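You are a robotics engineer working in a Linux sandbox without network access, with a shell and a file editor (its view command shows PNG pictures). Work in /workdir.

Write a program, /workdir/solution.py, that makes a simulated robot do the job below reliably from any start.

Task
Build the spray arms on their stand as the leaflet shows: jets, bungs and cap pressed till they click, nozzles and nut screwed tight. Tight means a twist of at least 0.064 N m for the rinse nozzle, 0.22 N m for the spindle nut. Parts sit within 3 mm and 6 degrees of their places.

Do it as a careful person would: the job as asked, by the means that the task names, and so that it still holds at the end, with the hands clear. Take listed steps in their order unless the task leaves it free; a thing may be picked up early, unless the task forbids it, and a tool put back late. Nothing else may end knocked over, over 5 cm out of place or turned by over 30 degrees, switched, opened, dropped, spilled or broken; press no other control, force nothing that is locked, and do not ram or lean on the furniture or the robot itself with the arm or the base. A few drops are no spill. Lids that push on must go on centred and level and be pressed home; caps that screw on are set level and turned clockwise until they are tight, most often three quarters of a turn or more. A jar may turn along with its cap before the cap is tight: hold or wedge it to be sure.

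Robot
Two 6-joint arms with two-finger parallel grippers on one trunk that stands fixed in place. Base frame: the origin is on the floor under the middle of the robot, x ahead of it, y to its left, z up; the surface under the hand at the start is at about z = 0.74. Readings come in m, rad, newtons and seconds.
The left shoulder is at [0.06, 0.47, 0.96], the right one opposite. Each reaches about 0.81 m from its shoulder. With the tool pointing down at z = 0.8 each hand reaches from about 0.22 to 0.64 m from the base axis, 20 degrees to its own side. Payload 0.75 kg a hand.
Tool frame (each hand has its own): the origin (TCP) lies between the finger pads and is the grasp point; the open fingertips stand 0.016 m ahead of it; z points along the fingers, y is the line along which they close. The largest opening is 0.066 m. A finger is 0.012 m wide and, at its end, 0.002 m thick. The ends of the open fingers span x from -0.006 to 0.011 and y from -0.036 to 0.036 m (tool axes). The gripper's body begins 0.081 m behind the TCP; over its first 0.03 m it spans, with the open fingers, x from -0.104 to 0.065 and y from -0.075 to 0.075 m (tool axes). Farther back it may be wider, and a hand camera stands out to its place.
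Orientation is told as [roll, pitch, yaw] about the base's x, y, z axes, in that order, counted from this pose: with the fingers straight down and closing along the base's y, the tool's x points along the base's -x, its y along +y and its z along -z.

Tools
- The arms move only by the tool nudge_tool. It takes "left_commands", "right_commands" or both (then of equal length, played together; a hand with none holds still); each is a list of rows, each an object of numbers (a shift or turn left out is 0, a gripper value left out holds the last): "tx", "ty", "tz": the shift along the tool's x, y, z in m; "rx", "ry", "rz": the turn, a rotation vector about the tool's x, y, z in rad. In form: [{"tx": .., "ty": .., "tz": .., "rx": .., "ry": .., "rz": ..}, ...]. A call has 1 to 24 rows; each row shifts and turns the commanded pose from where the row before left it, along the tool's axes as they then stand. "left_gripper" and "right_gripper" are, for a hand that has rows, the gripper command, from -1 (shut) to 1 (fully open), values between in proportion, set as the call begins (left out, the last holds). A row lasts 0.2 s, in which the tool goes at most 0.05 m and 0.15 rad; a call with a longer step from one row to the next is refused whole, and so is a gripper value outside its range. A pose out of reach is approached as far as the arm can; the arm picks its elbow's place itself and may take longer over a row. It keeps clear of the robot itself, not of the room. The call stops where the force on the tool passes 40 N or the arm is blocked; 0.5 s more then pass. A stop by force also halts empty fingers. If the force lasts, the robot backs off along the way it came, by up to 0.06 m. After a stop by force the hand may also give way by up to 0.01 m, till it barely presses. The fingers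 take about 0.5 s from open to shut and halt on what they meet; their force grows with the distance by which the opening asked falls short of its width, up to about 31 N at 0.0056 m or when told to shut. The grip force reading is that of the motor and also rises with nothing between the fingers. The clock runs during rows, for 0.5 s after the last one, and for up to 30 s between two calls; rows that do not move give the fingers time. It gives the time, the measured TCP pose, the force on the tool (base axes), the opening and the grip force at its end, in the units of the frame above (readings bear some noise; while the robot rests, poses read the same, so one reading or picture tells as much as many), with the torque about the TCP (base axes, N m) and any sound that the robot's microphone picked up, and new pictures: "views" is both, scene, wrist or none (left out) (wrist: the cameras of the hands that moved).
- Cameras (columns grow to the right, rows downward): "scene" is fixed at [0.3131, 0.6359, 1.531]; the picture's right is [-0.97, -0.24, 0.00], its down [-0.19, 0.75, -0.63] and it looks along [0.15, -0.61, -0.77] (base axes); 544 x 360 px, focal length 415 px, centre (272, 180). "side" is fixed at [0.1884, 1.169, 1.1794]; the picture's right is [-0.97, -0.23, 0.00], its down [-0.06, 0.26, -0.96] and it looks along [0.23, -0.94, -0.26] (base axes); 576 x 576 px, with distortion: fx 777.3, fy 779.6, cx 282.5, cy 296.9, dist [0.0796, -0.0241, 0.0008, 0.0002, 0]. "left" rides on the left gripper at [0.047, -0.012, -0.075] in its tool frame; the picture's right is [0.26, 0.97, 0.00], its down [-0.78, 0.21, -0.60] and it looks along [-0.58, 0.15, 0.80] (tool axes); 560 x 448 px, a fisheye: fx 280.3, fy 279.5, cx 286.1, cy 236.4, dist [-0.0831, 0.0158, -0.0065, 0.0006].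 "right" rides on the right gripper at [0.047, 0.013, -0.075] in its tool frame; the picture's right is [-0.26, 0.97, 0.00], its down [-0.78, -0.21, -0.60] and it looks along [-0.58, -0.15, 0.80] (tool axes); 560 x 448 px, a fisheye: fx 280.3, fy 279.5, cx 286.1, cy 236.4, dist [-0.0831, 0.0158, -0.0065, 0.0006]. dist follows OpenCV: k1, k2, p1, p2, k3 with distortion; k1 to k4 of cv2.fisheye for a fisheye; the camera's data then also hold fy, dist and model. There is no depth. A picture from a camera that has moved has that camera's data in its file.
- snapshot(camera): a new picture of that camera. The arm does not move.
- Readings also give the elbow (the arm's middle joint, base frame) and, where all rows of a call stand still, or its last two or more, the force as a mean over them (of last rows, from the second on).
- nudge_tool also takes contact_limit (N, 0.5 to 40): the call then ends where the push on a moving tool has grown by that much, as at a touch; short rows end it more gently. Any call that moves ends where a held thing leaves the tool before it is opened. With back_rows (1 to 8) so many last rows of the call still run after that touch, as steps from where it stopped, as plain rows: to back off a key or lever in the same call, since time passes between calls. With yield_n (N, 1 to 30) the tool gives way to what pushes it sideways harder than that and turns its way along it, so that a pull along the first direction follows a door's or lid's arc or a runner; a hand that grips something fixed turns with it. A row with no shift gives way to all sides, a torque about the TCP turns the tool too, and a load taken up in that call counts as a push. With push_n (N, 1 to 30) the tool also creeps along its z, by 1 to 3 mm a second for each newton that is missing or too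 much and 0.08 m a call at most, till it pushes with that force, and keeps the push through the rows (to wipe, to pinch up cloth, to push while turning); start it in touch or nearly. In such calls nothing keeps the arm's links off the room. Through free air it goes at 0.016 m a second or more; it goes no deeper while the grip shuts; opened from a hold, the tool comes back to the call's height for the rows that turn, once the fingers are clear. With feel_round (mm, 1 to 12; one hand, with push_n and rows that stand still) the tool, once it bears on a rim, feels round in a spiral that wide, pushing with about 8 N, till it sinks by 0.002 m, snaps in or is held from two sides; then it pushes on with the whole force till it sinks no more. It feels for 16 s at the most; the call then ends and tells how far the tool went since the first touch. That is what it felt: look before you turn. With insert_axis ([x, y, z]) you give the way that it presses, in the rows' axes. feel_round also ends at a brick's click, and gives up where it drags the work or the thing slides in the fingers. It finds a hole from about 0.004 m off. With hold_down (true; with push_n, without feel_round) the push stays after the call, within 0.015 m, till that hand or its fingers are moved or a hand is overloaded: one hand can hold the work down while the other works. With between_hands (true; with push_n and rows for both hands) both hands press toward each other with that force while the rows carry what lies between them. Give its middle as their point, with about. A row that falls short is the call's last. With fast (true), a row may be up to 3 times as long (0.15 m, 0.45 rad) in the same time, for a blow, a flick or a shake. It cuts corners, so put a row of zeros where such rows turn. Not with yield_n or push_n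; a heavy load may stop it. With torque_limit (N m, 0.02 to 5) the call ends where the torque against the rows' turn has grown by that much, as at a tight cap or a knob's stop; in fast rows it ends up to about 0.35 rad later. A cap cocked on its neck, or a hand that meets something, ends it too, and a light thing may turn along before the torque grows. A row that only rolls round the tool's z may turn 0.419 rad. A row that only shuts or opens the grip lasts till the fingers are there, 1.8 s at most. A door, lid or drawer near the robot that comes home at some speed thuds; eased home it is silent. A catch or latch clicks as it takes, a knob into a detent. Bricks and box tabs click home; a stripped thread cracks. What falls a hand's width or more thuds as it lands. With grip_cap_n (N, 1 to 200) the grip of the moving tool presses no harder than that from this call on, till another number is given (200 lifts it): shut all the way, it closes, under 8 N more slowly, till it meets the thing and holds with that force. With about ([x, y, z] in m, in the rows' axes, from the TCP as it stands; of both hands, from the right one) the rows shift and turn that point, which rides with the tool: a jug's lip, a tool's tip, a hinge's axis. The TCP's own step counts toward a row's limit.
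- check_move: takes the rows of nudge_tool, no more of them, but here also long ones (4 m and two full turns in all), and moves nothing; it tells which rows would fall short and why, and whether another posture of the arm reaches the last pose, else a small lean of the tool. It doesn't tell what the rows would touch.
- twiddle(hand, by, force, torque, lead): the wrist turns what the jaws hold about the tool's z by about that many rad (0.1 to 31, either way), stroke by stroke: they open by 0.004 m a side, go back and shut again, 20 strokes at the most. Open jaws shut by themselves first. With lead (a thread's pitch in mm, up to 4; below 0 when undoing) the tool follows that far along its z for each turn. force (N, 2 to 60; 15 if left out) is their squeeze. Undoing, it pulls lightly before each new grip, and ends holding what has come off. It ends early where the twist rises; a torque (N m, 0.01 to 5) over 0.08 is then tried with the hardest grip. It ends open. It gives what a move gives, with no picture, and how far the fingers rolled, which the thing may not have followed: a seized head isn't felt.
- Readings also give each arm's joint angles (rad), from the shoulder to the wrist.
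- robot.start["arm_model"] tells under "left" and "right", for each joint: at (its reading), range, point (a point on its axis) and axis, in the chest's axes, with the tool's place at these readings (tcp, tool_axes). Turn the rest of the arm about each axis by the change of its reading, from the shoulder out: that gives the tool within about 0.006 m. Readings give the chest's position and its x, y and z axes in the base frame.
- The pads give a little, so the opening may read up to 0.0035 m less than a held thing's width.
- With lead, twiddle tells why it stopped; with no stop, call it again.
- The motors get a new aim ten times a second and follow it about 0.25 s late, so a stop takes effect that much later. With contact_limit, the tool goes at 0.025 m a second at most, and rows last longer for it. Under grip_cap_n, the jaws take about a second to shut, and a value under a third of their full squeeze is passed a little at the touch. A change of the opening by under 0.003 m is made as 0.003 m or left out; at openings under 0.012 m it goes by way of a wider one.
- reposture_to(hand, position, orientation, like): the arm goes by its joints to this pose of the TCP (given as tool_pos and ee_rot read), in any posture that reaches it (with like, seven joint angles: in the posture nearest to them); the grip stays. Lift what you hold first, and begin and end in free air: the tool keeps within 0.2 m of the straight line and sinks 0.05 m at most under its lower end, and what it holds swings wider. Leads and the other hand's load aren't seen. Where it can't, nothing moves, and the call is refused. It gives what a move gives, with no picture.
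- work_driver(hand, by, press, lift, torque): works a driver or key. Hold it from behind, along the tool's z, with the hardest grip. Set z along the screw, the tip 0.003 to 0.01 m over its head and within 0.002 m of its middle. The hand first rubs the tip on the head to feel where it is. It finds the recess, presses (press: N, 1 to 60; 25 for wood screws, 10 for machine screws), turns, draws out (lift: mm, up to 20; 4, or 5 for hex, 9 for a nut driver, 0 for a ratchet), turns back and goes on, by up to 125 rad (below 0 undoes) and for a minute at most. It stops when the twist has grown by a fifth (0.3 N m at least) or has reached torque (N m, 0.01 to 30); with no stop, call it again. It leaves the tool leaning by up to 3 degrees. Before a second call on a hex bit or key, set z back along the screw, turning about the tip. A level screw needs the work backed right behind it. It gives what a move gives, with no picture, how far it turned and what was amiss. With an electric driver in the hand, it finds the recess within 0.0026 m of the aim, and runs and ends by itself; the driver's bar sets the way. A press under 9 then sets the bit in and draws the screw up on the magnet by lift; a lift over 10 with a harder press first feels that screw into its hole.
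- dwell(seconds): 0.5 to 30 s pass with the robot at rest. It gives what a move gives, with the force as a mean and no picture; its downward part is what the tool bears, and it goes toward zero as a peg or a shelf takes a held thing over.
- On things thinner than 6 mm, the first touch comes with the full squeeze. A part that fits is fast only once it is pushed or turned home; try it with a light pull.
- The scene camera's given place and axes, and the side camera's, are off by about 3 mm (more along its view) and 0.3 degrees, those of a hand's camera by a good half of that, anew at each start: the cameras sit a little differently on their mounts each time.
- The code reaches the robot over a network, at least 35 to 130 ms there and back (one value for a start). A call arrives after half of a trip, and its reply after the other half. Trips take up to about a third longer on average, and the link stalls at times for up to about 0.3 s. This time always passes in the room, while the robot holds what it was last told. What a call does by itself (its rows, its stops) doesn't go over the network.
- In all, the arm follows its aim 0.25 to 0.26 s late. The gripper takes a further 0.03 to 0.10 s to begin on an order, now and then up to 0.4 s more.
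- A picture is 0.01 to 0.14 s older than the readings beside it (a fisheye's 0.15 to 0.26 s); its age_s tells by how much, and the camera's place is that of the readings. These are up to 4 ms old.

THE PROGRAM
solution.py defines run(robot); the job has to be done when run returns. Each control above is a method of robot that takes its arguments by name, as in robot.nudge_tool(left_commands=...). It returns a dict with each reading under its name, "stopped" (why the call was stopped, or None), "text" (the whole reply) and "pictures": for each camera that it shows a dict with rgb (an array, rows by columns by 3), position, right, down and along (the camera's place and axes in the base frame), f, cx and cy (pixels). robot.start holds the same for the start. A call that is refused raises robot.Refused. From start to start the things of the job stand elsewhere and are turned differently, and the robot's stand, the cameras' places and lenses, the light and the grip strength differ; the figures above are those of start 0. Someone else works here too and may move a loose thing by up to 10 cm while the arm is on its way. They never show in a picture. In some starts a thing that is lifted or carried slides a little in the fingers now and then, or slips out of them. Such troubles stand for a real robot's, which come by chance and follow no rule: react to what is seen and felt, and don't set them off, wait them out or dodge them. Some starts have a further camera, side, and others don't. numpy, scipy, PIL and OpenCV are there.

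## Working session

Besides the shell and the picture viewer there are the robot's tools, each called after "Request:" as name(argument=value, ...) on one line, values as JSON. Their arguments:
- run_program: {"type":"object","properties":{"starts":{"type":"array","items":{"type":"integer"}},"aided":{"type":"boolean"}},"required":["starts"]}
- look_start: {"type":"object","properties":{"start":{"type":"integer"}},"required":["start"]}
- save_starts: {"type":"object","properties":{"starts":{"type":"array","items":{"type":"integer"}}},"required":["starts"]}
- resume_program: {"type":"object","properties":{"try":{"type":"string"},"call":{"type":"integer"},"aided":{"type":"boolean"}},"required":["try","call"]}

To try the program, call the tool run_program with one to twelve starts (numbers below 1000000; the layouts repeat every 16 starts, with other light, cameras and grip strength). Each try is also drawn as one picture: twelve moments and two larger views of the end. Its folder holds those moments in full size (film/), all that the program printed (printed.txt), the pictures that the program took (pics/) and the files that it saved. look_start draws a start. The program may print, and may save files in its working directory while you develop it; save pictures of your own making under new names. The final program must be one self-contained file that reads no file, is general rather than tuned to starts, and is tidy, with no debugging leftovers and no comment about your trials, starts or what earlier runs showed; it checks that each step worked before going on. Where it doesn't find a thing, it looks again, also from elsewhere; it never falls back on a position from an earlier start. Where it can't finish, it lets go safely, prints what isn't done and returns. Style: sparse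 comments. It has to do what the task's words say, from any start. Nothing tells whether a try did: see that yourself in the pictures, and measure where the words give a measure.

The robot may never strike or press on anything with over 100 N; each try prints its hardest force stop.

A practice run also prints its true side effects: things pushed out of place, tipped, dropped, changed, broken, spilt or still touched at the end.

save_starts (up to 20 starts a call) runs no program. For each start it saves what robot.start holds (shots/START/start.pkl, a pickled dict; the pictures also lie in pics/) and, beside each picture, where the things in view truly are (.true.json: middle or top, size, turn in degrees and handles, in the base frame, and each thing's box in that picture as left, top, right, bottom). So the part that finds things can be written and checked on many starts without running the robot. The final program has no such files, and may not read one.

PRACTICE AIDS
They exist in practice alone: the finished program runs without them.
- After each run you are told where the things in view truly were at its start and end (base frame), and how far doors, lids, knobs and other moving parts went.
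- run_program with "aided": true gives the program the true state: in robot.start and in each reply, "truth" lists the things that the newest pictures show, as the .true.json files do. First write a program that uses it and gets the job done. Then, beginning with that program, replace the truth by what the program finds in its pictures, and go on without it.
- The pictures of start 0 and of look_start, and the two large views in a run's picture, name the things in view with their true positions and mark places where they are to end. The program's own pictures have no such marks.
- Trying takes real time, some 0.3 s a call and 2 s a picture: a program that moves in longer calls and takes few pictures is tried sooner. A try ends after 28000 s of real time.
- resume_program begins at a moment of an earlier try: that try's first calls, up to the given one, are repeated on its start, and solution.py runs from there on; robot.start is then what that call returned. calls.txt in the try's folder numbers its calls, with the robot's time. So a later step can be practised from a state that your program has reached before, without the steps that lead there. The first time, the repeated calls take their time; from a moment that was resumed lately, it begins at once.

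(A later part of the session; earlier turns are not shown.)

```bash
cd /workdir; ls; wc -l src/*; cat src/k_job.py
```

```text
an1.py
an2.py
an3.py
an4.py
an5.py
an6.py
bs.py
bt.py
build.py
c1.py
c2.py
c3.py
c4.py
cal1.py
cal2.py
cal3.py
cal4.py
cal5.py
cal6.py
cal7.py
cal8.py
calib0.pkl
calib13.pkl
calib9.pkl
chk.py
dev.py
ed.py
exp
feas.py
fing.pkl
fing.py
fing2.py
fing3.py
geo.py
kin.py
ld.py
lg.py
mm.py
mont.py
off.py
old
p1.py
pics
pl.py
plot.py
poses.pkl
runs
sh.sh
shots
solution.py
src
st1.py
start0
t1.py
t10.py
t11.py
t12.py
t13.py
t2.py
t3.py
t4.py
t5.py
t6.py
t7.py
t8.py
t9.py
tr.py
tri.py
trials.txt
tw.py
tw2.py
und.py
v
vis0.py
zoom.py
   116 src/a_base.py
    85 src/b_shape.py
   203 src/c_eye.py
    48 src/d_chain.py
   198 src/e_arm.py
   193 src/f_models.py
    83 src/g_cal.py
   189 src/h_look.py
   247 src/i_world.py
   260 src/j_plan.py
   533 src/k_job.py
  2155 total
class Hands:
    """Moves the arms about the table, and keeps the knowledge of it up to date."""

    def __init__(self, robot):
        self.robot, self.world = robot, World()
        self.arms = [Arm(robot, side) for side in ("left", "right")]
        self.out, self.held, self.origin, self.target, self.searches = None, None, None, np.eye(4), 0

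    def nearest(self, point):
        return self.arms[int(point[1] < 0)]

    def travel(self, arm, goal, opening=None, look=True):
        if self.out not in (None, arm):
            self.park()
        self.out, self.target = arm, goal
        balls = hand_balls(max(opening or 0, arm.opening), self.held)
        arm.follow(way_to(self.world, arm, goal, balls), rest=2 * look, opening=opening, look=look)
        return arm.eye() if look else None

    def park(self):
        if self.out:
            self.travel(self.out, frame((0.3, 0.36 * np.sign(self.out.chain.shoulder[1]), 0.97), DOWN), look=False)
        self.out = None

    def view(self, arm, point, offset, *how, **more):
        arm = self.out if self.held else arm
        goal = outlook(self.world, arm, point, np.array(offset), *how, held=self.held, **more)
        return self.travel(arm, goal, None if self.held else OPEN)

    def retreat(self, arm):
        """Rises till the fingers are free to open."""
        poses = raised(arm.pose, np.arange(0.02, 0.15, 0.01)[:, None])
        free = self.world.clearance(poses, hand_balls(OPEN, self.held)) > 8 * MM
        goal = poses[free.argmax() if free.any() else -1]
        try:
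            arm.follow(arm.line(goal, 0.015), learn=False)
        except Trouble:
            if arm.holding or self.held:
                raise
            arm.follow(arm.line(goal, 0.015), learn=False)

    def table_views(self, arm):
        side, twist = np.sign(arm.chain.shoulder[1]), (-1) ** self.searches
        for x, y, turned, tilt in ((0.34, 0.07, 0.7, 0), (0.56, 0.12, 0.3, 0.3), (0.55, 0.26, -0.6, 0.2),
                                   (0.53, 0.44, 0.5, 0.1), (0.35, 0.44, -0.9, 0), (0.36, 0.25, 1.0, -0.1)):
            yield self.view(arm, np.array([x, side * y, TABLE]), EZ * 0.17, turned * side * twist, tilt, high=True)

    def stand_views(self, arm):
        for distance, turned, tilt in ((0.2, 0, 0.2), (0.15, 0.9, 0.3), (0.15, -0.9, 0.3)):
            yield self.view(arm, self.world.stand.T[:3, 3] + EZ * 0.03, EZ * distance, turned, tilt, high=True)

    def seek_stand(self, eyes, sway=1.0):
        """Looks for the stand in the pictures, and then from above."""
        near = self.world.stand.T[:3, 3] if self.world.stand else np.array([0.5, 0, TABLE])
        more = (self.view(arm, near + shift, EZ * 0.24, turned, 0.2, high=True)
                for shift, turned in ((0, 0), (-0.08 * EX, 0.8), (0.08 * EX, -0.8))
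                for arm in sorted(self.arms, key=lambda arm: arm is not self.out))
        for eye in itertools.chain(eyes, more):
            stand = self.world.find_stand(eye, sway)
            if stand:
                self.world.stand = stand
                return
        raise Trouble("the stand is not to be seen")

    def survey(self):
        """Calibrates the arms and their cameras, and finds the stand, the trays and the parts."""
        world, calibration, eyes = self.world, Calibration(self.arms), []
        for arm in self.arms:
            first = arm.eye()
            arm.sync()
            arm.follow(arm.arc(frame((0.33, 0.33 * np.sign(arm.chain.shoulder[1]), 0.97), DOWN)), rest=2,
                       opening=30 * MM, look=True)
            fit_mount(arm, [first, arm.eye()])
        scene = self.robot.start["pictures"]["scene"]
        world.stand = world.find_stand(Eye(scene, camera_pose(scene)))
        if not world.stand:
            self.seek_stand([], 6.0)
        calibration.add_mark(world.stand, 8 * MM)
        for arm in self.arms:
            seen = []
            for eye in itertools.chain(self.stand_views(arm), self.table_views(arm)):
                share = calibration.sight(eye, world.stand, 0.55)
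                stand = 0 < share < 0.4 and world.find_stand(eye, 1.0 if calibration.knows(arm) else 6.0)
                if stand:
                    world.stand = stand
                    calibration.add_mark(stand, 15 * MM)
                    share = calibration.sight(eye, stand, 0.55)
                eyes.append(eye)
                seen += [(eye, world.stand)] * int(share > 0.55)
                calibration.solve(eyes)
            if not calibration.knows(arm):
                raise Trouble(f"the {arm.side} hand's camera doesn't see the stand")
            arm.gain = colour_gain(seen)
        self.park()
        world.find_trays(eyes)
        for mark in world.trays:
            calibration.add_mark(mark, 4 * MM)
            for eye in eyes:
                calibration.sight(eye, mark, 0.5)
        calibration.solve(eyes)
        world.map_table(eyes)
        world.find_parts(eyes)

    def search(self):
        """Looks the whole table over again, from other sides than the last time."""
        world = self.world
        self.searches += 1
        world.phantoms = world.phantoms if self.searches % 3 else []
        eyes = [eye for arm in sorted(self.arms, key=lambda arm: arm is not self.out)
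                for eye in itertools.chain(self.stand_views(arm), self.table_views(arm))]
        self.locate(eyes[9], 6 * MM)
        world.find_trays(eyes)
        world.find_parts(eyes)

    def inspect(self, part):
        point = part.middle
        arm = self.nearest(point)
        distance = 0.17 if part.kind.length else 0.09
        self.world.find_again([self.view(arm, point, EZ * distance, turned) for turned in (-0.7, 0.7)], part)

    def locate(self, eye, shift=2 * MM, without=None):
        """The fit of the stand in the picture; None if it had to be sought elsewhere."""
        covers = [(self.held.kind.shape, inv(eye.arm.mount) @ self.held.T)] if self.held else []
        if without and without.filled:
            covers.append((without.kind.shape, inv(eye.T) @ self.world.seated(without).T))
        for shift in (shift, shift + 8 * MM):
            fit = self.world.fit_stand(eye, self.world.stand.T, shift, 1.0, covers, without)
            if fit.share > 0.55 and fit.count > 40:
                self.world.stand = Thing(STAND, fit.T)
                return fit
        self.seek_stand([])

    def approach(self, arm, pose, opening=None):
        """Goes to the pose, which is given on the stand, and returns the stand's fit as seen from there."""
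        local = inv(self.world.stand.T) @ pose
        for _ in range(3):
            goal = self.world.stand.T @ local
            if arm.chain.slack(arm.joints(goal)) < 0.01:
                break
            eye = self.travel(arm, goal, opening)
            if self.held:
                self.check_held(eye)
            fit = self.locate(eye)
            if fit and norm(gap(self.world.stand.T @ local, goal)[:3]) < 8 * MM:
                return fit
        raise Trouble("the stand is not where it was")

    def check_held(self, eye):
        """Measures how the part lies in the fingers."""
        kind, camera = self.held.kind, inv(eye.arm.mount)
        part = inv(frame(PAD)) @ self.held.T

        stand = [(STAND.shape, inv(eye.T) @ self.world.stand.T)]

        def fitted(spread):
            sight = Sight(eye, kind.shape, lambda x: camera @ moved(frame(PAD), x) @ part, lambda x: stand)
            fit = Fit([sight], spread).search().refine()
            return (fit.share, moved(frame(PAD), fit.x) @ part) if len(sight.P) > 15 else (0.5, self.held.T)

        share, T = fitted((2 * MM, 0.7 * MM, 2 * MM, 0.015, 0.06, 0.015))
        if share < 0.7:
            wider = fitted((5 * MM, 0.7 * MM, 5 * MM, 0.04, 0.3, 0.04))
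            share, T = wider if wider[0] > max(share + 0.08, 0.55) else (share, T)
        if share < 0.38:
            raise Trouble(f"the {kind.name} is not in the fingers as it should be")
        self.held = Thing(kind, T)

    def pick(self, arm, station, grip):
        """Takes up the part, unless it turns out to lie otherwise than was thought."""
        world, part = self.world, station.thing
        kind, choice = part.kind, station.choice[self.arms.index(arm), grip]
        width, above = span(kind, grip), raised(station.tools[choice], HOVER)
        wide = [min(width + more, OPEN) for more in (3 * PLAY, 2 * PLAY)]
        wide = [w for w in wide if world.clearance(above[None], hand_balls(w), part)[0] > 4 * MM] + [width + station.play]
        eye = self.travel(arm, above, wide[0])
        if part.bottom < TABLE + 20 * MM:
            world.shade(eye)
        lean = (0.02, 0.02, 0.02) if kind.length else (0.05, 0.05, 0.08 if part.lying else 0.001)
        fit = fit_in([eye], kind, part.T, (2 * MM, 2 * MM, MM) + lean, 1200)
        seen = Thing(kind, fit.T).rested()
        if fit.share < (0.45 if part.trust == 2 else 0.62) or fit.count < 15:
            world.mishaps += [above] * (part.trust == 2)
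            part.trust = 0
            return False
        part.T, part.trust, turned = seen.T, 0, skewed(seen, station.askew)
        arm.settle(grasps(turned, station.slide)[0][choice], PAD, (MM, 1.2 * MM), opening=width + station.play)
        held = Thing(kind, inv(arm.pose) @ turned.T)
        held.T[1, 3] -= held.middle[1]
        arm.grip(width - kind.squeeze)
        if not arm.holding or not -4.5 * MM < arm.opening - width < 3 * MM:
            raise Trouble(f"the fingers missed the {kind.name}")
        world.loose.remove(part)
        self.held, self.origin, arm.weight = held, seen, kind.weight
        arm.follow(arm.line(raised(arm.pose, 30 * MM), 0.008), rest=2, learn=False, look=True)
        self.check_held(arm.eye())
        return True

    def release(self, arm):
        if arm.holding:
            arm.grip(min(arm.opening + PLAY + 1.5 * MM, OPEN))
        self.held, arm.weight = None, 0.0
        self.retreat(arm)

    def set_down(self, arm, stations):
        """Puts the held part on the station that suits the grip best."""
        k, grip = self.arms.index(arm), grip_of(self.held.T[:3, 2])
        station = min(stations, key=lambda s: s.toll[k, grip], default=None)
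        if not station or station.toll[k, grip] == np.inf:
            return False
        tool, kind = station.tools[station.way_in[k, grip]].copy(), self.held.kind
        eye = self.travel(arm, raised(tool, 25 * MM))
        with contextlib.suppress(Trouble):
            self.check_held(eye)
        part = Thing(kind, tool @ self.held.T)
        tool[:2, 3] += (station.thing.middle - part.middle)[:2]
        tool[2, 3] += max(station.thing.bottom - part.bottom, -1.5 * MM)
        with contextlib.suppress(Trouble):
            arm.settle(tool, PAD, (3 * MM, 1.5 * MM), 2)
        self.world.loose.append(Thing(kind, station.thing.T, 0))
        self.release(arm)
        return True

    def recover(self):
        """Frees the hand after a mishap."""
        arm, world = self.out, self.world
        if not arm:
            return
        arm.sync()
        if self.held and arm.holding:
            self.retreat(arm)
            kind = self.held.kind
            stations = [Station(world, self.arms, self.origin)] if kind.length else stopovers(world, self.arms, kind)
            if self.set_down(arm, stations):
                return
            self.travel(arm, raised(self.origin.T @ inv(self.held.T), 2 * MM), look=False)
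        if self.held:
            part = Thing(self.held.kind, arm.pose @ self.held.T, 0)
            part.T[2, 3] += world.floor(part.middle) - part.bottom
            world.loose.append(part)
        self.release(arm)


class Job(Hands):
    """Builds the spray arms."""

    first_heading = 0.0

    def haul(self):
        """Draws the stand into good reach."""
        world = self.world
        for _ in range(4):
            plan = best_haul(world, self.arms, self.first_heading)
            if not plan:
                return
            arm, first, last = plan
            local, shift = inv(world.stand.T) @ first, apply(last, PAD) - apply(first, PAD)
            tool = self.approach(arm, raised(first, 45 * MM), 32 * MM).frames[None] @ local
            arm.settle(tool, PAD, (2 * MM, 2 * MM), 2)
            arm.grip(0)
            if arm.opening > 7 * MM:
                with contextlib.suppress(Trouble):
                    self.pull(arm, shift, turn_of(last[:3, :3] @ first[:3, :3].T))
            moved_to = arm.pose @ inv(tool) @ world.stand.T
            world.stand = Thing(STAND, flat(*moved_to[:2, 3], TABLE, heading(moved_to[:3, 0])))
            arm.grip(30 * MM)
            self.retreat(arm)
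            self.locate(self.view(arm, world.stand.T[:3, 3], EZ * 0.16, high=True), 8 * MM)

    def pull(self, arm, shift, turned):
        end, R, force = apply(arm.pose, PAD) + shift, arm.pose[:3, :3], 9.0
        for _ in range(24):
            here = apply(arm.pose, PAD)
            left, way = (end - here) @ unit(shift), unit((end - here) * (1, 1, 0))
            if left < 8 * MM:
                break
            step = min(0.6 * left, 18 * MM)
            share = np.clip(1 - (left - step) / norm(shift), 0, 1)
            q = arm.line(tool_at(end - way * (left - step), turn(turned * share) @ R, PAD))[-1]
            lead = q + arm.give(q, way * force + EZ * 7, PAD) - arm.q
            lead *= min(1, 0.072 / norm(arm.chain.jacobian(q)[:3] @ lead))
            arm.lead_to(arm.q + arm.lead(q) + lead, (0.3, 0.6, 1))
            force = np.clip(force + 150 * (0.8 * step - (apply(arm.pose, PAD) - here) @ way), 3, 18)
        arm.follow([arm.q] * 2, learn=False)

    def place(self, arm, goal):
        """Puts the held part in its hole or on the spindle."""
        world, kind = self.world, goal.kind
        for attempt in range(4):
            yaws = np.arange(2) * np.pi if kind.length else YAWS
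            tools = world.pose(goal) @ frame(R=spin(2, yaws)) @ inv(self.held.T)
            cost = ease(world, arm, tools, kind.width + PLAY, lift=goal.entry + 12 * MM)
            if cost.min() == np.inf:
                raise Trouble(f"the {kind.name} can't be brought to its place in this grip")
            outward = unit((tools[:, :3, 3] - arm.chain.shoulder) * (1, 1, 0))
            cost += 0.05 * np.abs(arm.joints(tools) - arm.q).max(1) - 0.3 * (tools[:, :3, 1] * outward).sum(1) ** 2
            fit = self.approach(arm, raised(tools[cost.argmin()], goal.entry + 12 * MM))
            arm.sounds = ""
            if self.insert(arm, goal, fit.frames[goal.carrier] @ goal.local, attempt > 1):
                held, self.held = self.held, None
                goal.filled, goal.proud, goal.wound = True, kind.loose, 0.0
                if kind.click:
                    self.press(arm, goal, PAD)
                # a bung topples if it is let go before it has clicked
                if goal.done or kind is not BUNG:
                    self.release(arm)
                    return self.examine(arm, goal)
                self.held, goal.filled = held, False
                self.retreat(arm)
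            world.mishaps.append(self.target)
        raise Trouble(f"the {kind.name} would not go on")

    def insert(self, arm, goal, seat, feel):
        """Lowers the part to its seat, pecking round if it meets the rim, and tells whether it got there."""
        kind, tip, part = goal.kind, self.held.T[:3, 3], arm.pose @ self.held.T
        R = turn_between(part[:3, 2], unit(seat[:3, 2] + goal.lean * seat[:3, 0])) @ part[:3, :3]
        if kind.length:
            R = spin(2, wrap(heading(seat[:3, 0]) - heading(R[:, 0]), np.pi)) @ R

        def tool(height, offset=(0, 0)):
            return frame(apply(seat, (*offset, height)), R) @ inv(self.held.T)

        def now():
            return apply(inv(seat) @ arm.pose, tip)

        def lower(height, passed, feel):
            if now()[2] > height + 3 * MM:
                arm.follow(arm.line(tool(height), 0.008), learn=False)
            if feel and now()[2] > passed:
                arm.feel_down()
            return now()[2] < passed

        def entered():
            aside, height = norm(now()[:2]), now()[2]
            if goal.carrier:
                return "snap" in arm.sounds or height + 1.5 * max(aside - 2 * MM, 0) < kind.loose + 2.2 * MM
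            return height < goal.entry - 2.5 * MM

        misses = []
        while not entered() and len(misses) < 4:
            arm.settle(tool(goal.entry + 4 * MM, next_aim(misses)), tip, (0.7 * MM if goal.carrier else MM, 1.5 * MM), 3)
            arm.sink(tip, now()[2] - goal.entry + (3.5 if goal.carrier else 6.5) * MM)
            misses.append(now()[:2])
            if not entered() or kind is BUNG:
                arm.work_in(tip, 6.5 if kind is BUNG else 4.5)
            if feel and not entered():
                arm.feel_down()
                break
        there = entered()
        if there and not goal.carrier:
            step = SPINDLE_STEP - goal.local[2, 3]
            there = ((step < 3 * MM or lower(max(step - 8 * MM, -2 * MM), step - 2.5 * MM, True))
                     and lower(kind.loose - 2 * MM, kind.loose + 3 * MM, feel) and norm(now()[:2]) < 4 * MM)
        if not there:
            arm.follow(arm.line(tool(goal.entry + 12 * MM), 0.008), learn=False)
        return there

    def press(self, arm, goal, point):
        """Presses harder and harder till it clicks."""
        rest, start = arm.aim, apply(arm.pose, point)
        try:
            for share in (0.65, 0.95, 1.2, 1.45, 1.7):
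                if "snap" in arm.sounds or arm.force > 31 or norm(apply(arm.pose, point) - start) > 11 * MM:
                    break
                arm.lead_to(rest + arm.give(arm.q, -EZ * share * goal.kind.click, point), (0.5, 1, 1))
            arm.lead_to(rest, (0.7, 1))
        finally:
            goal.done = "snap" in arm.sounds
            goal.proud *= not goal.done

    def press_again(self, goal):
        """Presses on the part's top with the fingers shut."""
        world, kind = self.world, goal.kind
        yaw, tilt = grid(YAWS, TILTS)
        tips = np.c_[3.4 + 5 * np.clip(tilt / 0.15, -1, 1), 0 * tilt, 0 * tilt + 15.7] * MM
        tools = tool_at(apply(world.pose(goal), EZ * (kind.height + 4 * MM)), attitude(yaw, tilt), tips)
        costs = np.array([ease(world, arm, tools, 0) for arm in self.arms])
        k, best = np.unravel_index(costs.argmin(), costs.shape)
        if costs[k, best] == np.inf:
            raise Trouble(f"no hand can press the {kind.name}")
        arm, tip = self.arms[k], tips[best]
        seat = self.approach(arm, raised(tools[best], 25 * MM), 30 * MM).frames[goal.carrier] @ goal.local
        top = apply(seat, EZ * (kind.height + max(goal.proud, kind.loose) + 4 * MM))
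        arm.grip(0)
        arm.settle(tool_at(top, tools[best][:3, :3], tip), tip, (0.8 * MM, 1.5 * MM))
        arm.sounds = ""
        arm.sink(tip, 6 * MM + goal.proud)
        self.press(arm, goal, tip)
        self.retreat(arm)
        goal.tries += 1
        self.examine(arm, goal)

    def screw(self, goal):
        """Turns the part clockwise, stroke by stroke, down its thread and on while the fingers slip on it."""
        kind, part = goal.kind, self.world.seated(goal)
        arm, tilt, first, last = best_stroke(self.world, self.arms, part, self.out)
        yaws = np.linspace(first, last, int((first - last) / (0.26 - 0.12 * abs(tilt))) + 2)
        height = (pad_points(part, np.array([tilt]))[0] - part.T[:3, 3])[2]
        opening, spare = kind.width + 1.4 * PLAY, 1.2 * kind.pitch + 0.3 * MM
        above = tool_at(apply(part.T, EZ * (height + 25 * MM)), attitude(first, tilt), PAD)
        seat = self.approach(arm, above, opening).frames[goal.carrier] @ goal.local
        left, slips, at = max(goal.proud, kind.loose - goal.wound) + spare, 0, 0
        for _ in range(24):
            point = apply(seat, EZ * (height + max(left - spare, 0)))
            tools = tool_at(point, attitude(yaws, tilt), PAD)
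            path = list(np.unwrap(arm.joints(tools), axis=0))
            if at:
                arm.follow(path[at - 1::-1], rest=1, fast=True)
            arm.settle(tools[0], PAD, (1.5 * MM, 1.8 * MM), 3)
            arm.grip(kind.width - kind.squeeze)
            if not -4 * MM < arm.opening - kind.width < 2 * MM:
                raise Trouble(f"the fingers missed the {kind.name}")
            at, slipped = 0, False
            while at < len(path) - 1 and not slipped and (left > spare or at < 8):
                piece = path[at + 1:at + (7 if left > spare + 0.3 * kind.pitch else 5)]
                slipped = self.wind(arm, piece, point, kind.tight + 0.1 + 0.15 * abs(tilt))
                wound = len(piece) * (yaws[0] - yaws[1]) * kind.pitch / (2 * np.pi)
                at, left, goal.wound = at + len(piece), left - wound, goal.wound + wound
            slips += slipped and left < spare + kind.pitch
            arm.grip(opening)
            if left < 0 or slips > 2:
                goal.done, goal.tries = True, goal.tries + 1
                break
        goal.proud = max(left - spare, 0)
        self.retreat(arm)
        self.examine(arm, goal)

    def wind(self, arm, path, point, limit):
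        """Turns what is gripped at the point, and tells whether it stuck: then the twist grows, or the fingers roll off."""
        try:
            arm.follow(path, rest=1, learn=False, fast=True, push=2.5)
        except Trouble:
            return True
        return arm.twist() > limit or norm((apply(arm.pose, PAD) - point)[:2]) > 4 * MM

    def behold(self, arm, goal):
        """The pose, counted from its seat, of the part as seen from the side; None if there is no such part."""
        kind, point, found = goal.kind, self.world.seated(goal).middle, [(0.0, None)]
        facing = wrap(heading(-arm.pose[:3, 0]) - heading(point - arm.chain.shoulder))
        for turned in (facing, facing + 1.3, facing - 1.3):
            eye = self.view(arm, point, np.array([-0.06, 0, 0.04]) * (1.5 if kind.length else 1), turned, 0.1)
            stand = self.locate(eye, without=goal)
            if not stand:
                continue
            for doubt, shift, lean in ((0, 0.4 * MM, 0.02), (0.12, 2 * MM, 0.01 if kind.length else 0.2)):
                seat = inv(eye.T) @ stand.frames[goal.carrier] @ goal.local
                start = frame(EZ * ((goal.proud if goal.filled else kind.loose) + shift))
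                sight = Sight(eye, kind.shape, lambda x: seat @ moved(start, x), lambda x: stand.covers)
                fit = Fit([sight], (shift, shift, 2 * MM + shift, lean, lean, 0.015)).search().refine()
                found.append((fit.share * (fit.count > 25) - doubt, moved(start, fit.x)))
                if found[-1][0] > 0.62:
                    return found[-1][1]
        share, T = max(found, key=lambda fit: fit[0])
        return T if share > 0.5 else None

    def examine(self, arm, goal):
        """Checks that the part is in its place, and how high it sits."""
        world, kind, T = self.world, goal.kind, self.behold(arm, goal)
        expected = goal.filled
        highest = 6.8 * MM if kind.click else kind.loose + 3.5 * MM
        goal.filled = T is not None and norm(T[:2, 3]) < 2.5 * MM and T[2, 3] < highest
        goal.proud = max(T[2, 3], 0) if goal.filled else 0.0
        if kind.click:
            goal.done = goal.proud < (2.5 if goal.done else min(0.7 * (goal.tries - 1), 1.5)) * MM
        elif kind.tight:
            goal.done = goal.done and goal.proud < min(0.5 + 0.5 * goal.tries, 2) * MM
        goal.done = goal.filled and (goal.done or not (kind.click or kind.tight))
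        if goal.done:
            goal.proud = 0.0
        elif not goal.filled and T is not None:
            world.loose.append(Thing(kind, world.pose(goal) @ T, 2))
        elif not goal.filled and expected:
            world.loose.append(Thing(kind, world.pose(goal), 0))

    def advance(self, step):
        """Does the next thing that this step of the leaflet needs."""
        world, kind = self.world, step[0].kind
        if self.held:
            return self.recover()
        for goal in step:
            if goal.filled and not goal.done:
                if kind.tight or kind.click:
                    return self.screw(goal) if kind.tight else self.press_again(goal)
                return self.examine(self.out or self.arms[0], goal)
        parts, vacant = [part for part in world.loose if part.kind is kind], [goal for goal in step if not goal.filled]
        for part in parts:
            if not part.trust:
                return self.inspect(part)
        move = next_move(world, self.arms, parts, vacant) if parts else None
        if not move:
            self.search()
            if not any(part.kind is kind and part.trust for part in world.loose):
                for goal in vacant:
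                    self.examine(self.nearest(world.pose(goal)[:3, 3]), goal)
            return None
        arm, station, grip, where = move
        if not self.pick(arm, station, grip):
            return None
        if isinstance(where, Goal):
            return self.place(arm, where)
        if not self.set_down(arm, [where]):
            raise Trouble(f"the {kind.name} can't be set down in this grip")

    def attempt(self, action, *arguments):
        """Runs the action, and frees the hand if it goes wrong."""
        for k, act in enumerate([lambda: action(*arguments)] + [self.recover] * 3):
            try:
                act()
                return k == 0
            except (Trouble, self.robot.Refused) as trouble:
                print(trouble)
                self.world.mishaps.append(self.target)
        return False

    def build(self):
        if not any(self.attempt(self.survey) for _ in range(2)):
            return
        self.first_heading = heading(self.world.stand.T[:3, 0])
        any(self.attempt(self.haul) for _ in range(3))
        for step in self.world.steps:
            self.searches, self.world.mishaps = 0, []
            for _ in range(16 + 8 * len(step)):
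                if self.searches < 5 and not all(goal.done for goal in step):
                    self.attempt(self.advance, step)
            if not all(goal.done for goal in step):
                return


def run(robot):
    job = Job(robot)
    job.build()
    job.attempt(job.park)
    undone = [goal.kind.name for goal in job.world.goals if not goal.done]
    print("Not done: " + ", ".join(undone) if undone else "The spray arms are built.")
```

```bash
cd /workdir; cat src/e_arm.py
```

```text
class Arm:
    """Moves a hand to true poses, allowing for the calibration and for the joints' friction."""

    BAND = np.array([3.0, 3.5, 7.7, 3.6, 5.2, 4.1]) * 1e-3
    RUN_UP = np.array([3.0, 0, 0, 4.0, -6.0, 5.0]) * 1e-3
    SAG = np.array([0, 0.0395, 0.030, 0.06, 0.06, 0])
    STIFFNESS = np.array([68.0, 270.0, 220.0, 60.0, 130.0, 12.0])

    def __init__(self, robot, side):
        self.robot, self.side = robot, side
        self.chain = Chain(robot.start["arm_model"][side], np.array(robot.start["chest position"]))
        self.offsets, self.trim = np.zeros(6), np.eye(4)
        self.take(robot.start)
        picture = robot.start["pictures"][side]
        self.mount = inv(self.reading) @ camera_pose(picture)
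        self.aim, self.asked, self.weight, self.sounds, self.gain = self.q, self.opening, 0.0, "", np.ones(3, np.float32)

    def take(self, reply):
        side, self.reply = self.side, reply
        self.reading = frame(reply[side + "_tool_pos"],
                             Rotation.from_euler("xyz", reply[side + "_ee_rot"]).as_matrix() @ DOWN)
        q = self.chain.from_readings(reply[side + "_joint angles"])
        J = self.chain.jacobian(q)
        noise = np.diag([0.25] * 3 + [1.2] * 3) ** 2
        self.q = q + J.T @ np.linalg.solve(J @ J.T + noise, gap(self.reading, self.chain.pose(q)))
        self.opening, self.force = reply[side + "_grip_width"], norm(reply[side + "_contact_force"])

    def pose_at(self, q):
        return self.chain.pose(q + self.offsets) @ self.trim

    @property
    def pose(self):
        return self.pose_at(self.q)

    @property
    def holding(self):
        return self.opening > self.asked + 1.2 * MM

    def eye(self):
        eye = Eye(self.reply["pictures"][self.side], self.pose @ self.mount)
        eye.arm, eye.q, eye.opening = self, self.q, self.opening
        eye.mask(self.fingers(self.opening))
        return eye

    def fingers(self, opening):
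        return [apply(inv(self.mount), (piece + EY * opening / 2) * (1, side, 1)) for side in (-1, 1) for piece in FINGER]

    def joints(self, T):
        return self.chain.joints(T @ inv(self.trim)) - self.offsets

    def give(self, q, force, point=(0, 0, 0)):
        """How far the joints' aims have to lead for a point of the tool to push with this force."""
        return force @ self.chain.jacobian(q, apply(self.chain.pose(q), point))[:3] / self.STIFFNESS

    def friction(self, q):
        """The middle and the half width of the band of leads within which the joints stay at rest."""
        T = self.chain.pose(q)
        lead = self.SAG * self.chain.jacobian(q, T[:3, 3] - 0.12 * T[:3, 2])[2]
        if self.weight:
            lead = lead + self.give(q, EZ * self.weight)
        return lead, self.BAND + np.abs(lead) * (0, 0.6, 0, 0, 0, 0)

    def lead(self, q):
        return self.friction(q)[0]

    def sync(self):
        """Makes the commanded pose a known one again, without moving."""
        self.aim = self.q + self.lead(self.q)
        T = self.chain.pose(self.aim)
        with contextlib.suppress(self.robot.Refused):
            self.take(self.robot.reposture_to(
                hand=self.side, position=T[:3, 3].tolist(), like=list(self.reply[self.side + "_joint angles"]),
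                orientation=Rotation.from_matrix(T[:3, :3] @ DOWN).as_euler("xyz").tolist()))

    def send(self, aims, opening=None, look=False, **more):
        """Plays the joint aims, one to a row."""
        if opening is not None:
            self.asked = opening
            more[self.side + "_gripper"] = float(np.clip(opening / (33 * MM) - 1, -1, 1))
        rows, last = [], self.chain.pose(self.aim)
        for q in aims:
            T = self.chain.pose(q)
            step = inv(last) @ T
            rows.append(dict(zip(("tx", "ty", "tz", "rx", "ry", "rz"),
                                 np.r_[step[:3, 3], turn_of(step[:3, :3])].tolist())))
            last = T
        for first in range(0, len(rows), 24):
            views = {"views": "wrist"} if look and first + 24 >= len(rows) else {}
            self.take(self.robot.nudge_tool(**{self.side + "_commands": rows[first:first + 24]}, **more, **views))
            self.sounds += str(self.reply.get("heard") or "")
            stopped = self.reply["stopped"] or ("out of reach" in self.reply["text"] and "out of reach")
            if stopped:
                self.sync()
                raise Trouble(f"the {self.side} arm fell short: {stopped}")
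        self.aim = aims[-1]

    def follow(self, path, rest=0, learn=True, push=0.0, **more):
        """Goes through the joint positions. Each aim leads by the dead band on the side that the joint moves to.

        The commanded pose drifts; learn corrects the idea of it by the miss, and suits moves that end in free air.
        """
        aims, last = [], self.q
        lead, band = self.friction(self.q)
        lean = np.clip((self.aim - self.q - lead) / band, -1, 1)
        for q in path:
            lean = np.clip(lean + (q - last) / 0.0005, -1, 1)
            lead, band = self.friction(q)
            aims.append(q + lead + lean * band + (self.give(q, -EZ * push) if push else 0))
            last = q
        self.send(split(self.chain, self.aim, aims, 2.9 if more.get("fast") else 1) + aims[-1:] * rest, **more)
        if learn:
            self.aim = self.aim - 0.6 * np.clip(path[-1] - self.q, -0.015, 0.015)

    def line(self, goal, speed=0.03, start=None):
        path = [self.q if start is None else start]
        first = self.pose_at(path[0])
        d = gap(goal, first)
        for s in eased(max(norm(d[:3]), 0.25 * norm(d[3:])), speed):
            path.append(path[-1] + wrap(self.joints(moved(first, d * s)) - path[-1]))
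        return list(np.clip(path[1:], self.chain.LOW - 0.1, self.chain.HIGH + 0.1))

    def arc(self, goal, speed=0.044, start=None):
        start = self.q if start is None else start
        d = self.joints(goal) - start
        size = max(norm(goal[:3, 3] - self.pose_at(start)[:3, 3]), 0.33 * np.abs(d[:5]).max(), 0.25 * abs(d[5]))
        return [start + d * s for s in eased(size, speed)]

    def sinking(self, q, point):
        """The rates at which the three big joints lower a point of the tool. The wrist, which sticks, stays at rest."""
        return np.r_[np.linalg.solve(self.chain.jacobian(q, apply(self.chain.pose(q), point))[:3, :3], -EZ), 0, 0, 0]

    def settle(self, goal, point, tolerance, tries=4, **more):
        """Comes down to the pose, anew till a point of the tool is within a level and an upright tolerance."""
        q = self.line(goal)[-1]
        back = self.sinking(q, point) * 8 * MM + self.RUN_UP
        blocked, miss = 0, apply(goal, point) - apply(self.pose, point)
        for _ in range(tries):
            if blocked > 1 or (norm(miss[:2]) < tolerance[0] and abs(miss[2]) < tolerance[1]):
                break
            self.follow(self.line(self.pose_at(q - back), 0.01) + [q - back * share for share in (1, 0.5, 0.15, 0)], **more)
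            miss = apply(goal, point) - apply(self.pose, point)
            blocked = blocked + 1 if miss[2] < -4.5 * MM else 0
        if norm(miss[:2]) > 6 * MM or miss[2] < -2.7 * tolerance[1]:
            raise Trouble(f"something is in the {self.side} hand's way")

    def sink(self, point, depth):
        """Lowers a point of the tool. The joints that are to rest get the middles of their bands, lest they creep."""
        aim = self.q + self.lead(self.q)
        aim[1:3] = self.aim[1:3]
        self.lead_to(aim + self.sinking(self.q, point) * depth, (0.5, 0.8, 1))

    def work_in(self, point, force):
        """Bears down on a point of the tool, and rocks it."""
        q = self.q + self.sinking(self.q, point) * 2 * MM
        sways = ((0, 0), (0, 1), (1, 1), (1, -1), (-1, -1), (-1, 1), (0, 1), (0, -0.1))
        self.follow([q + (0.004 * a, 0, 0, 0, 0.006 * b, 0) for a, b in sways], learn=False, push=force)

    def lead_to(self, aim, shares):
        self.send(split(self.chain, self.aim, [self.aim + (aim - self.aim) * share for share in shares]))

    def feel_down(self):
        """Feels round for the opening under what is held."""
        with contextlib.suppress(Trouble):
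            self.send([self.aim] * 2, push_n=8, feel_round=3, insert_axis=(-self.pose[2, :3]).tolist())
        self.sync()

    def twist(self):
        """The torque with which the wrist turns clockwise."""
        return (self.aim[5] - self.q[5] - self.BAND[5]) * self.STIFFNESS[5]

    def grip(self, opening):
        self.send([self.aim], opening)


def camera_pose(picture):
    return frame(picture["position"], nearest_turn(np.array([picture["right"], picture["down"], picture["along"]]).T))


def eased(length, speed):
    """Shares of a way, one to a row, that slow down toward its end."""
    left, step = [0.0], max(0.2 * speed, min(speed, 1.5 * MM))
    while left[-1] + 1.3 * step < length:
        left.append(left[-1] + step)
        step = min(2.5 * step, speed)
    return [1 - d / max(length, 1e-9) for d in left[::-1]]


def split(chain, start, aims, scale=1):
    """The aims, with more of them put in where a step is too long for one row."""
    out = []
    for q in aims:
        d = gap(chain.pose(q), chain.pose(start))
        n = int(max(norm(d[:3]) / 0.045, norm(d[3:]) / 0.135, np.abs(q - start).max() / 0.2) / scale) + 1
        out += [start + (q - start) * (k + 1) / n for k in range(n)]
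        start = q
    return out
```

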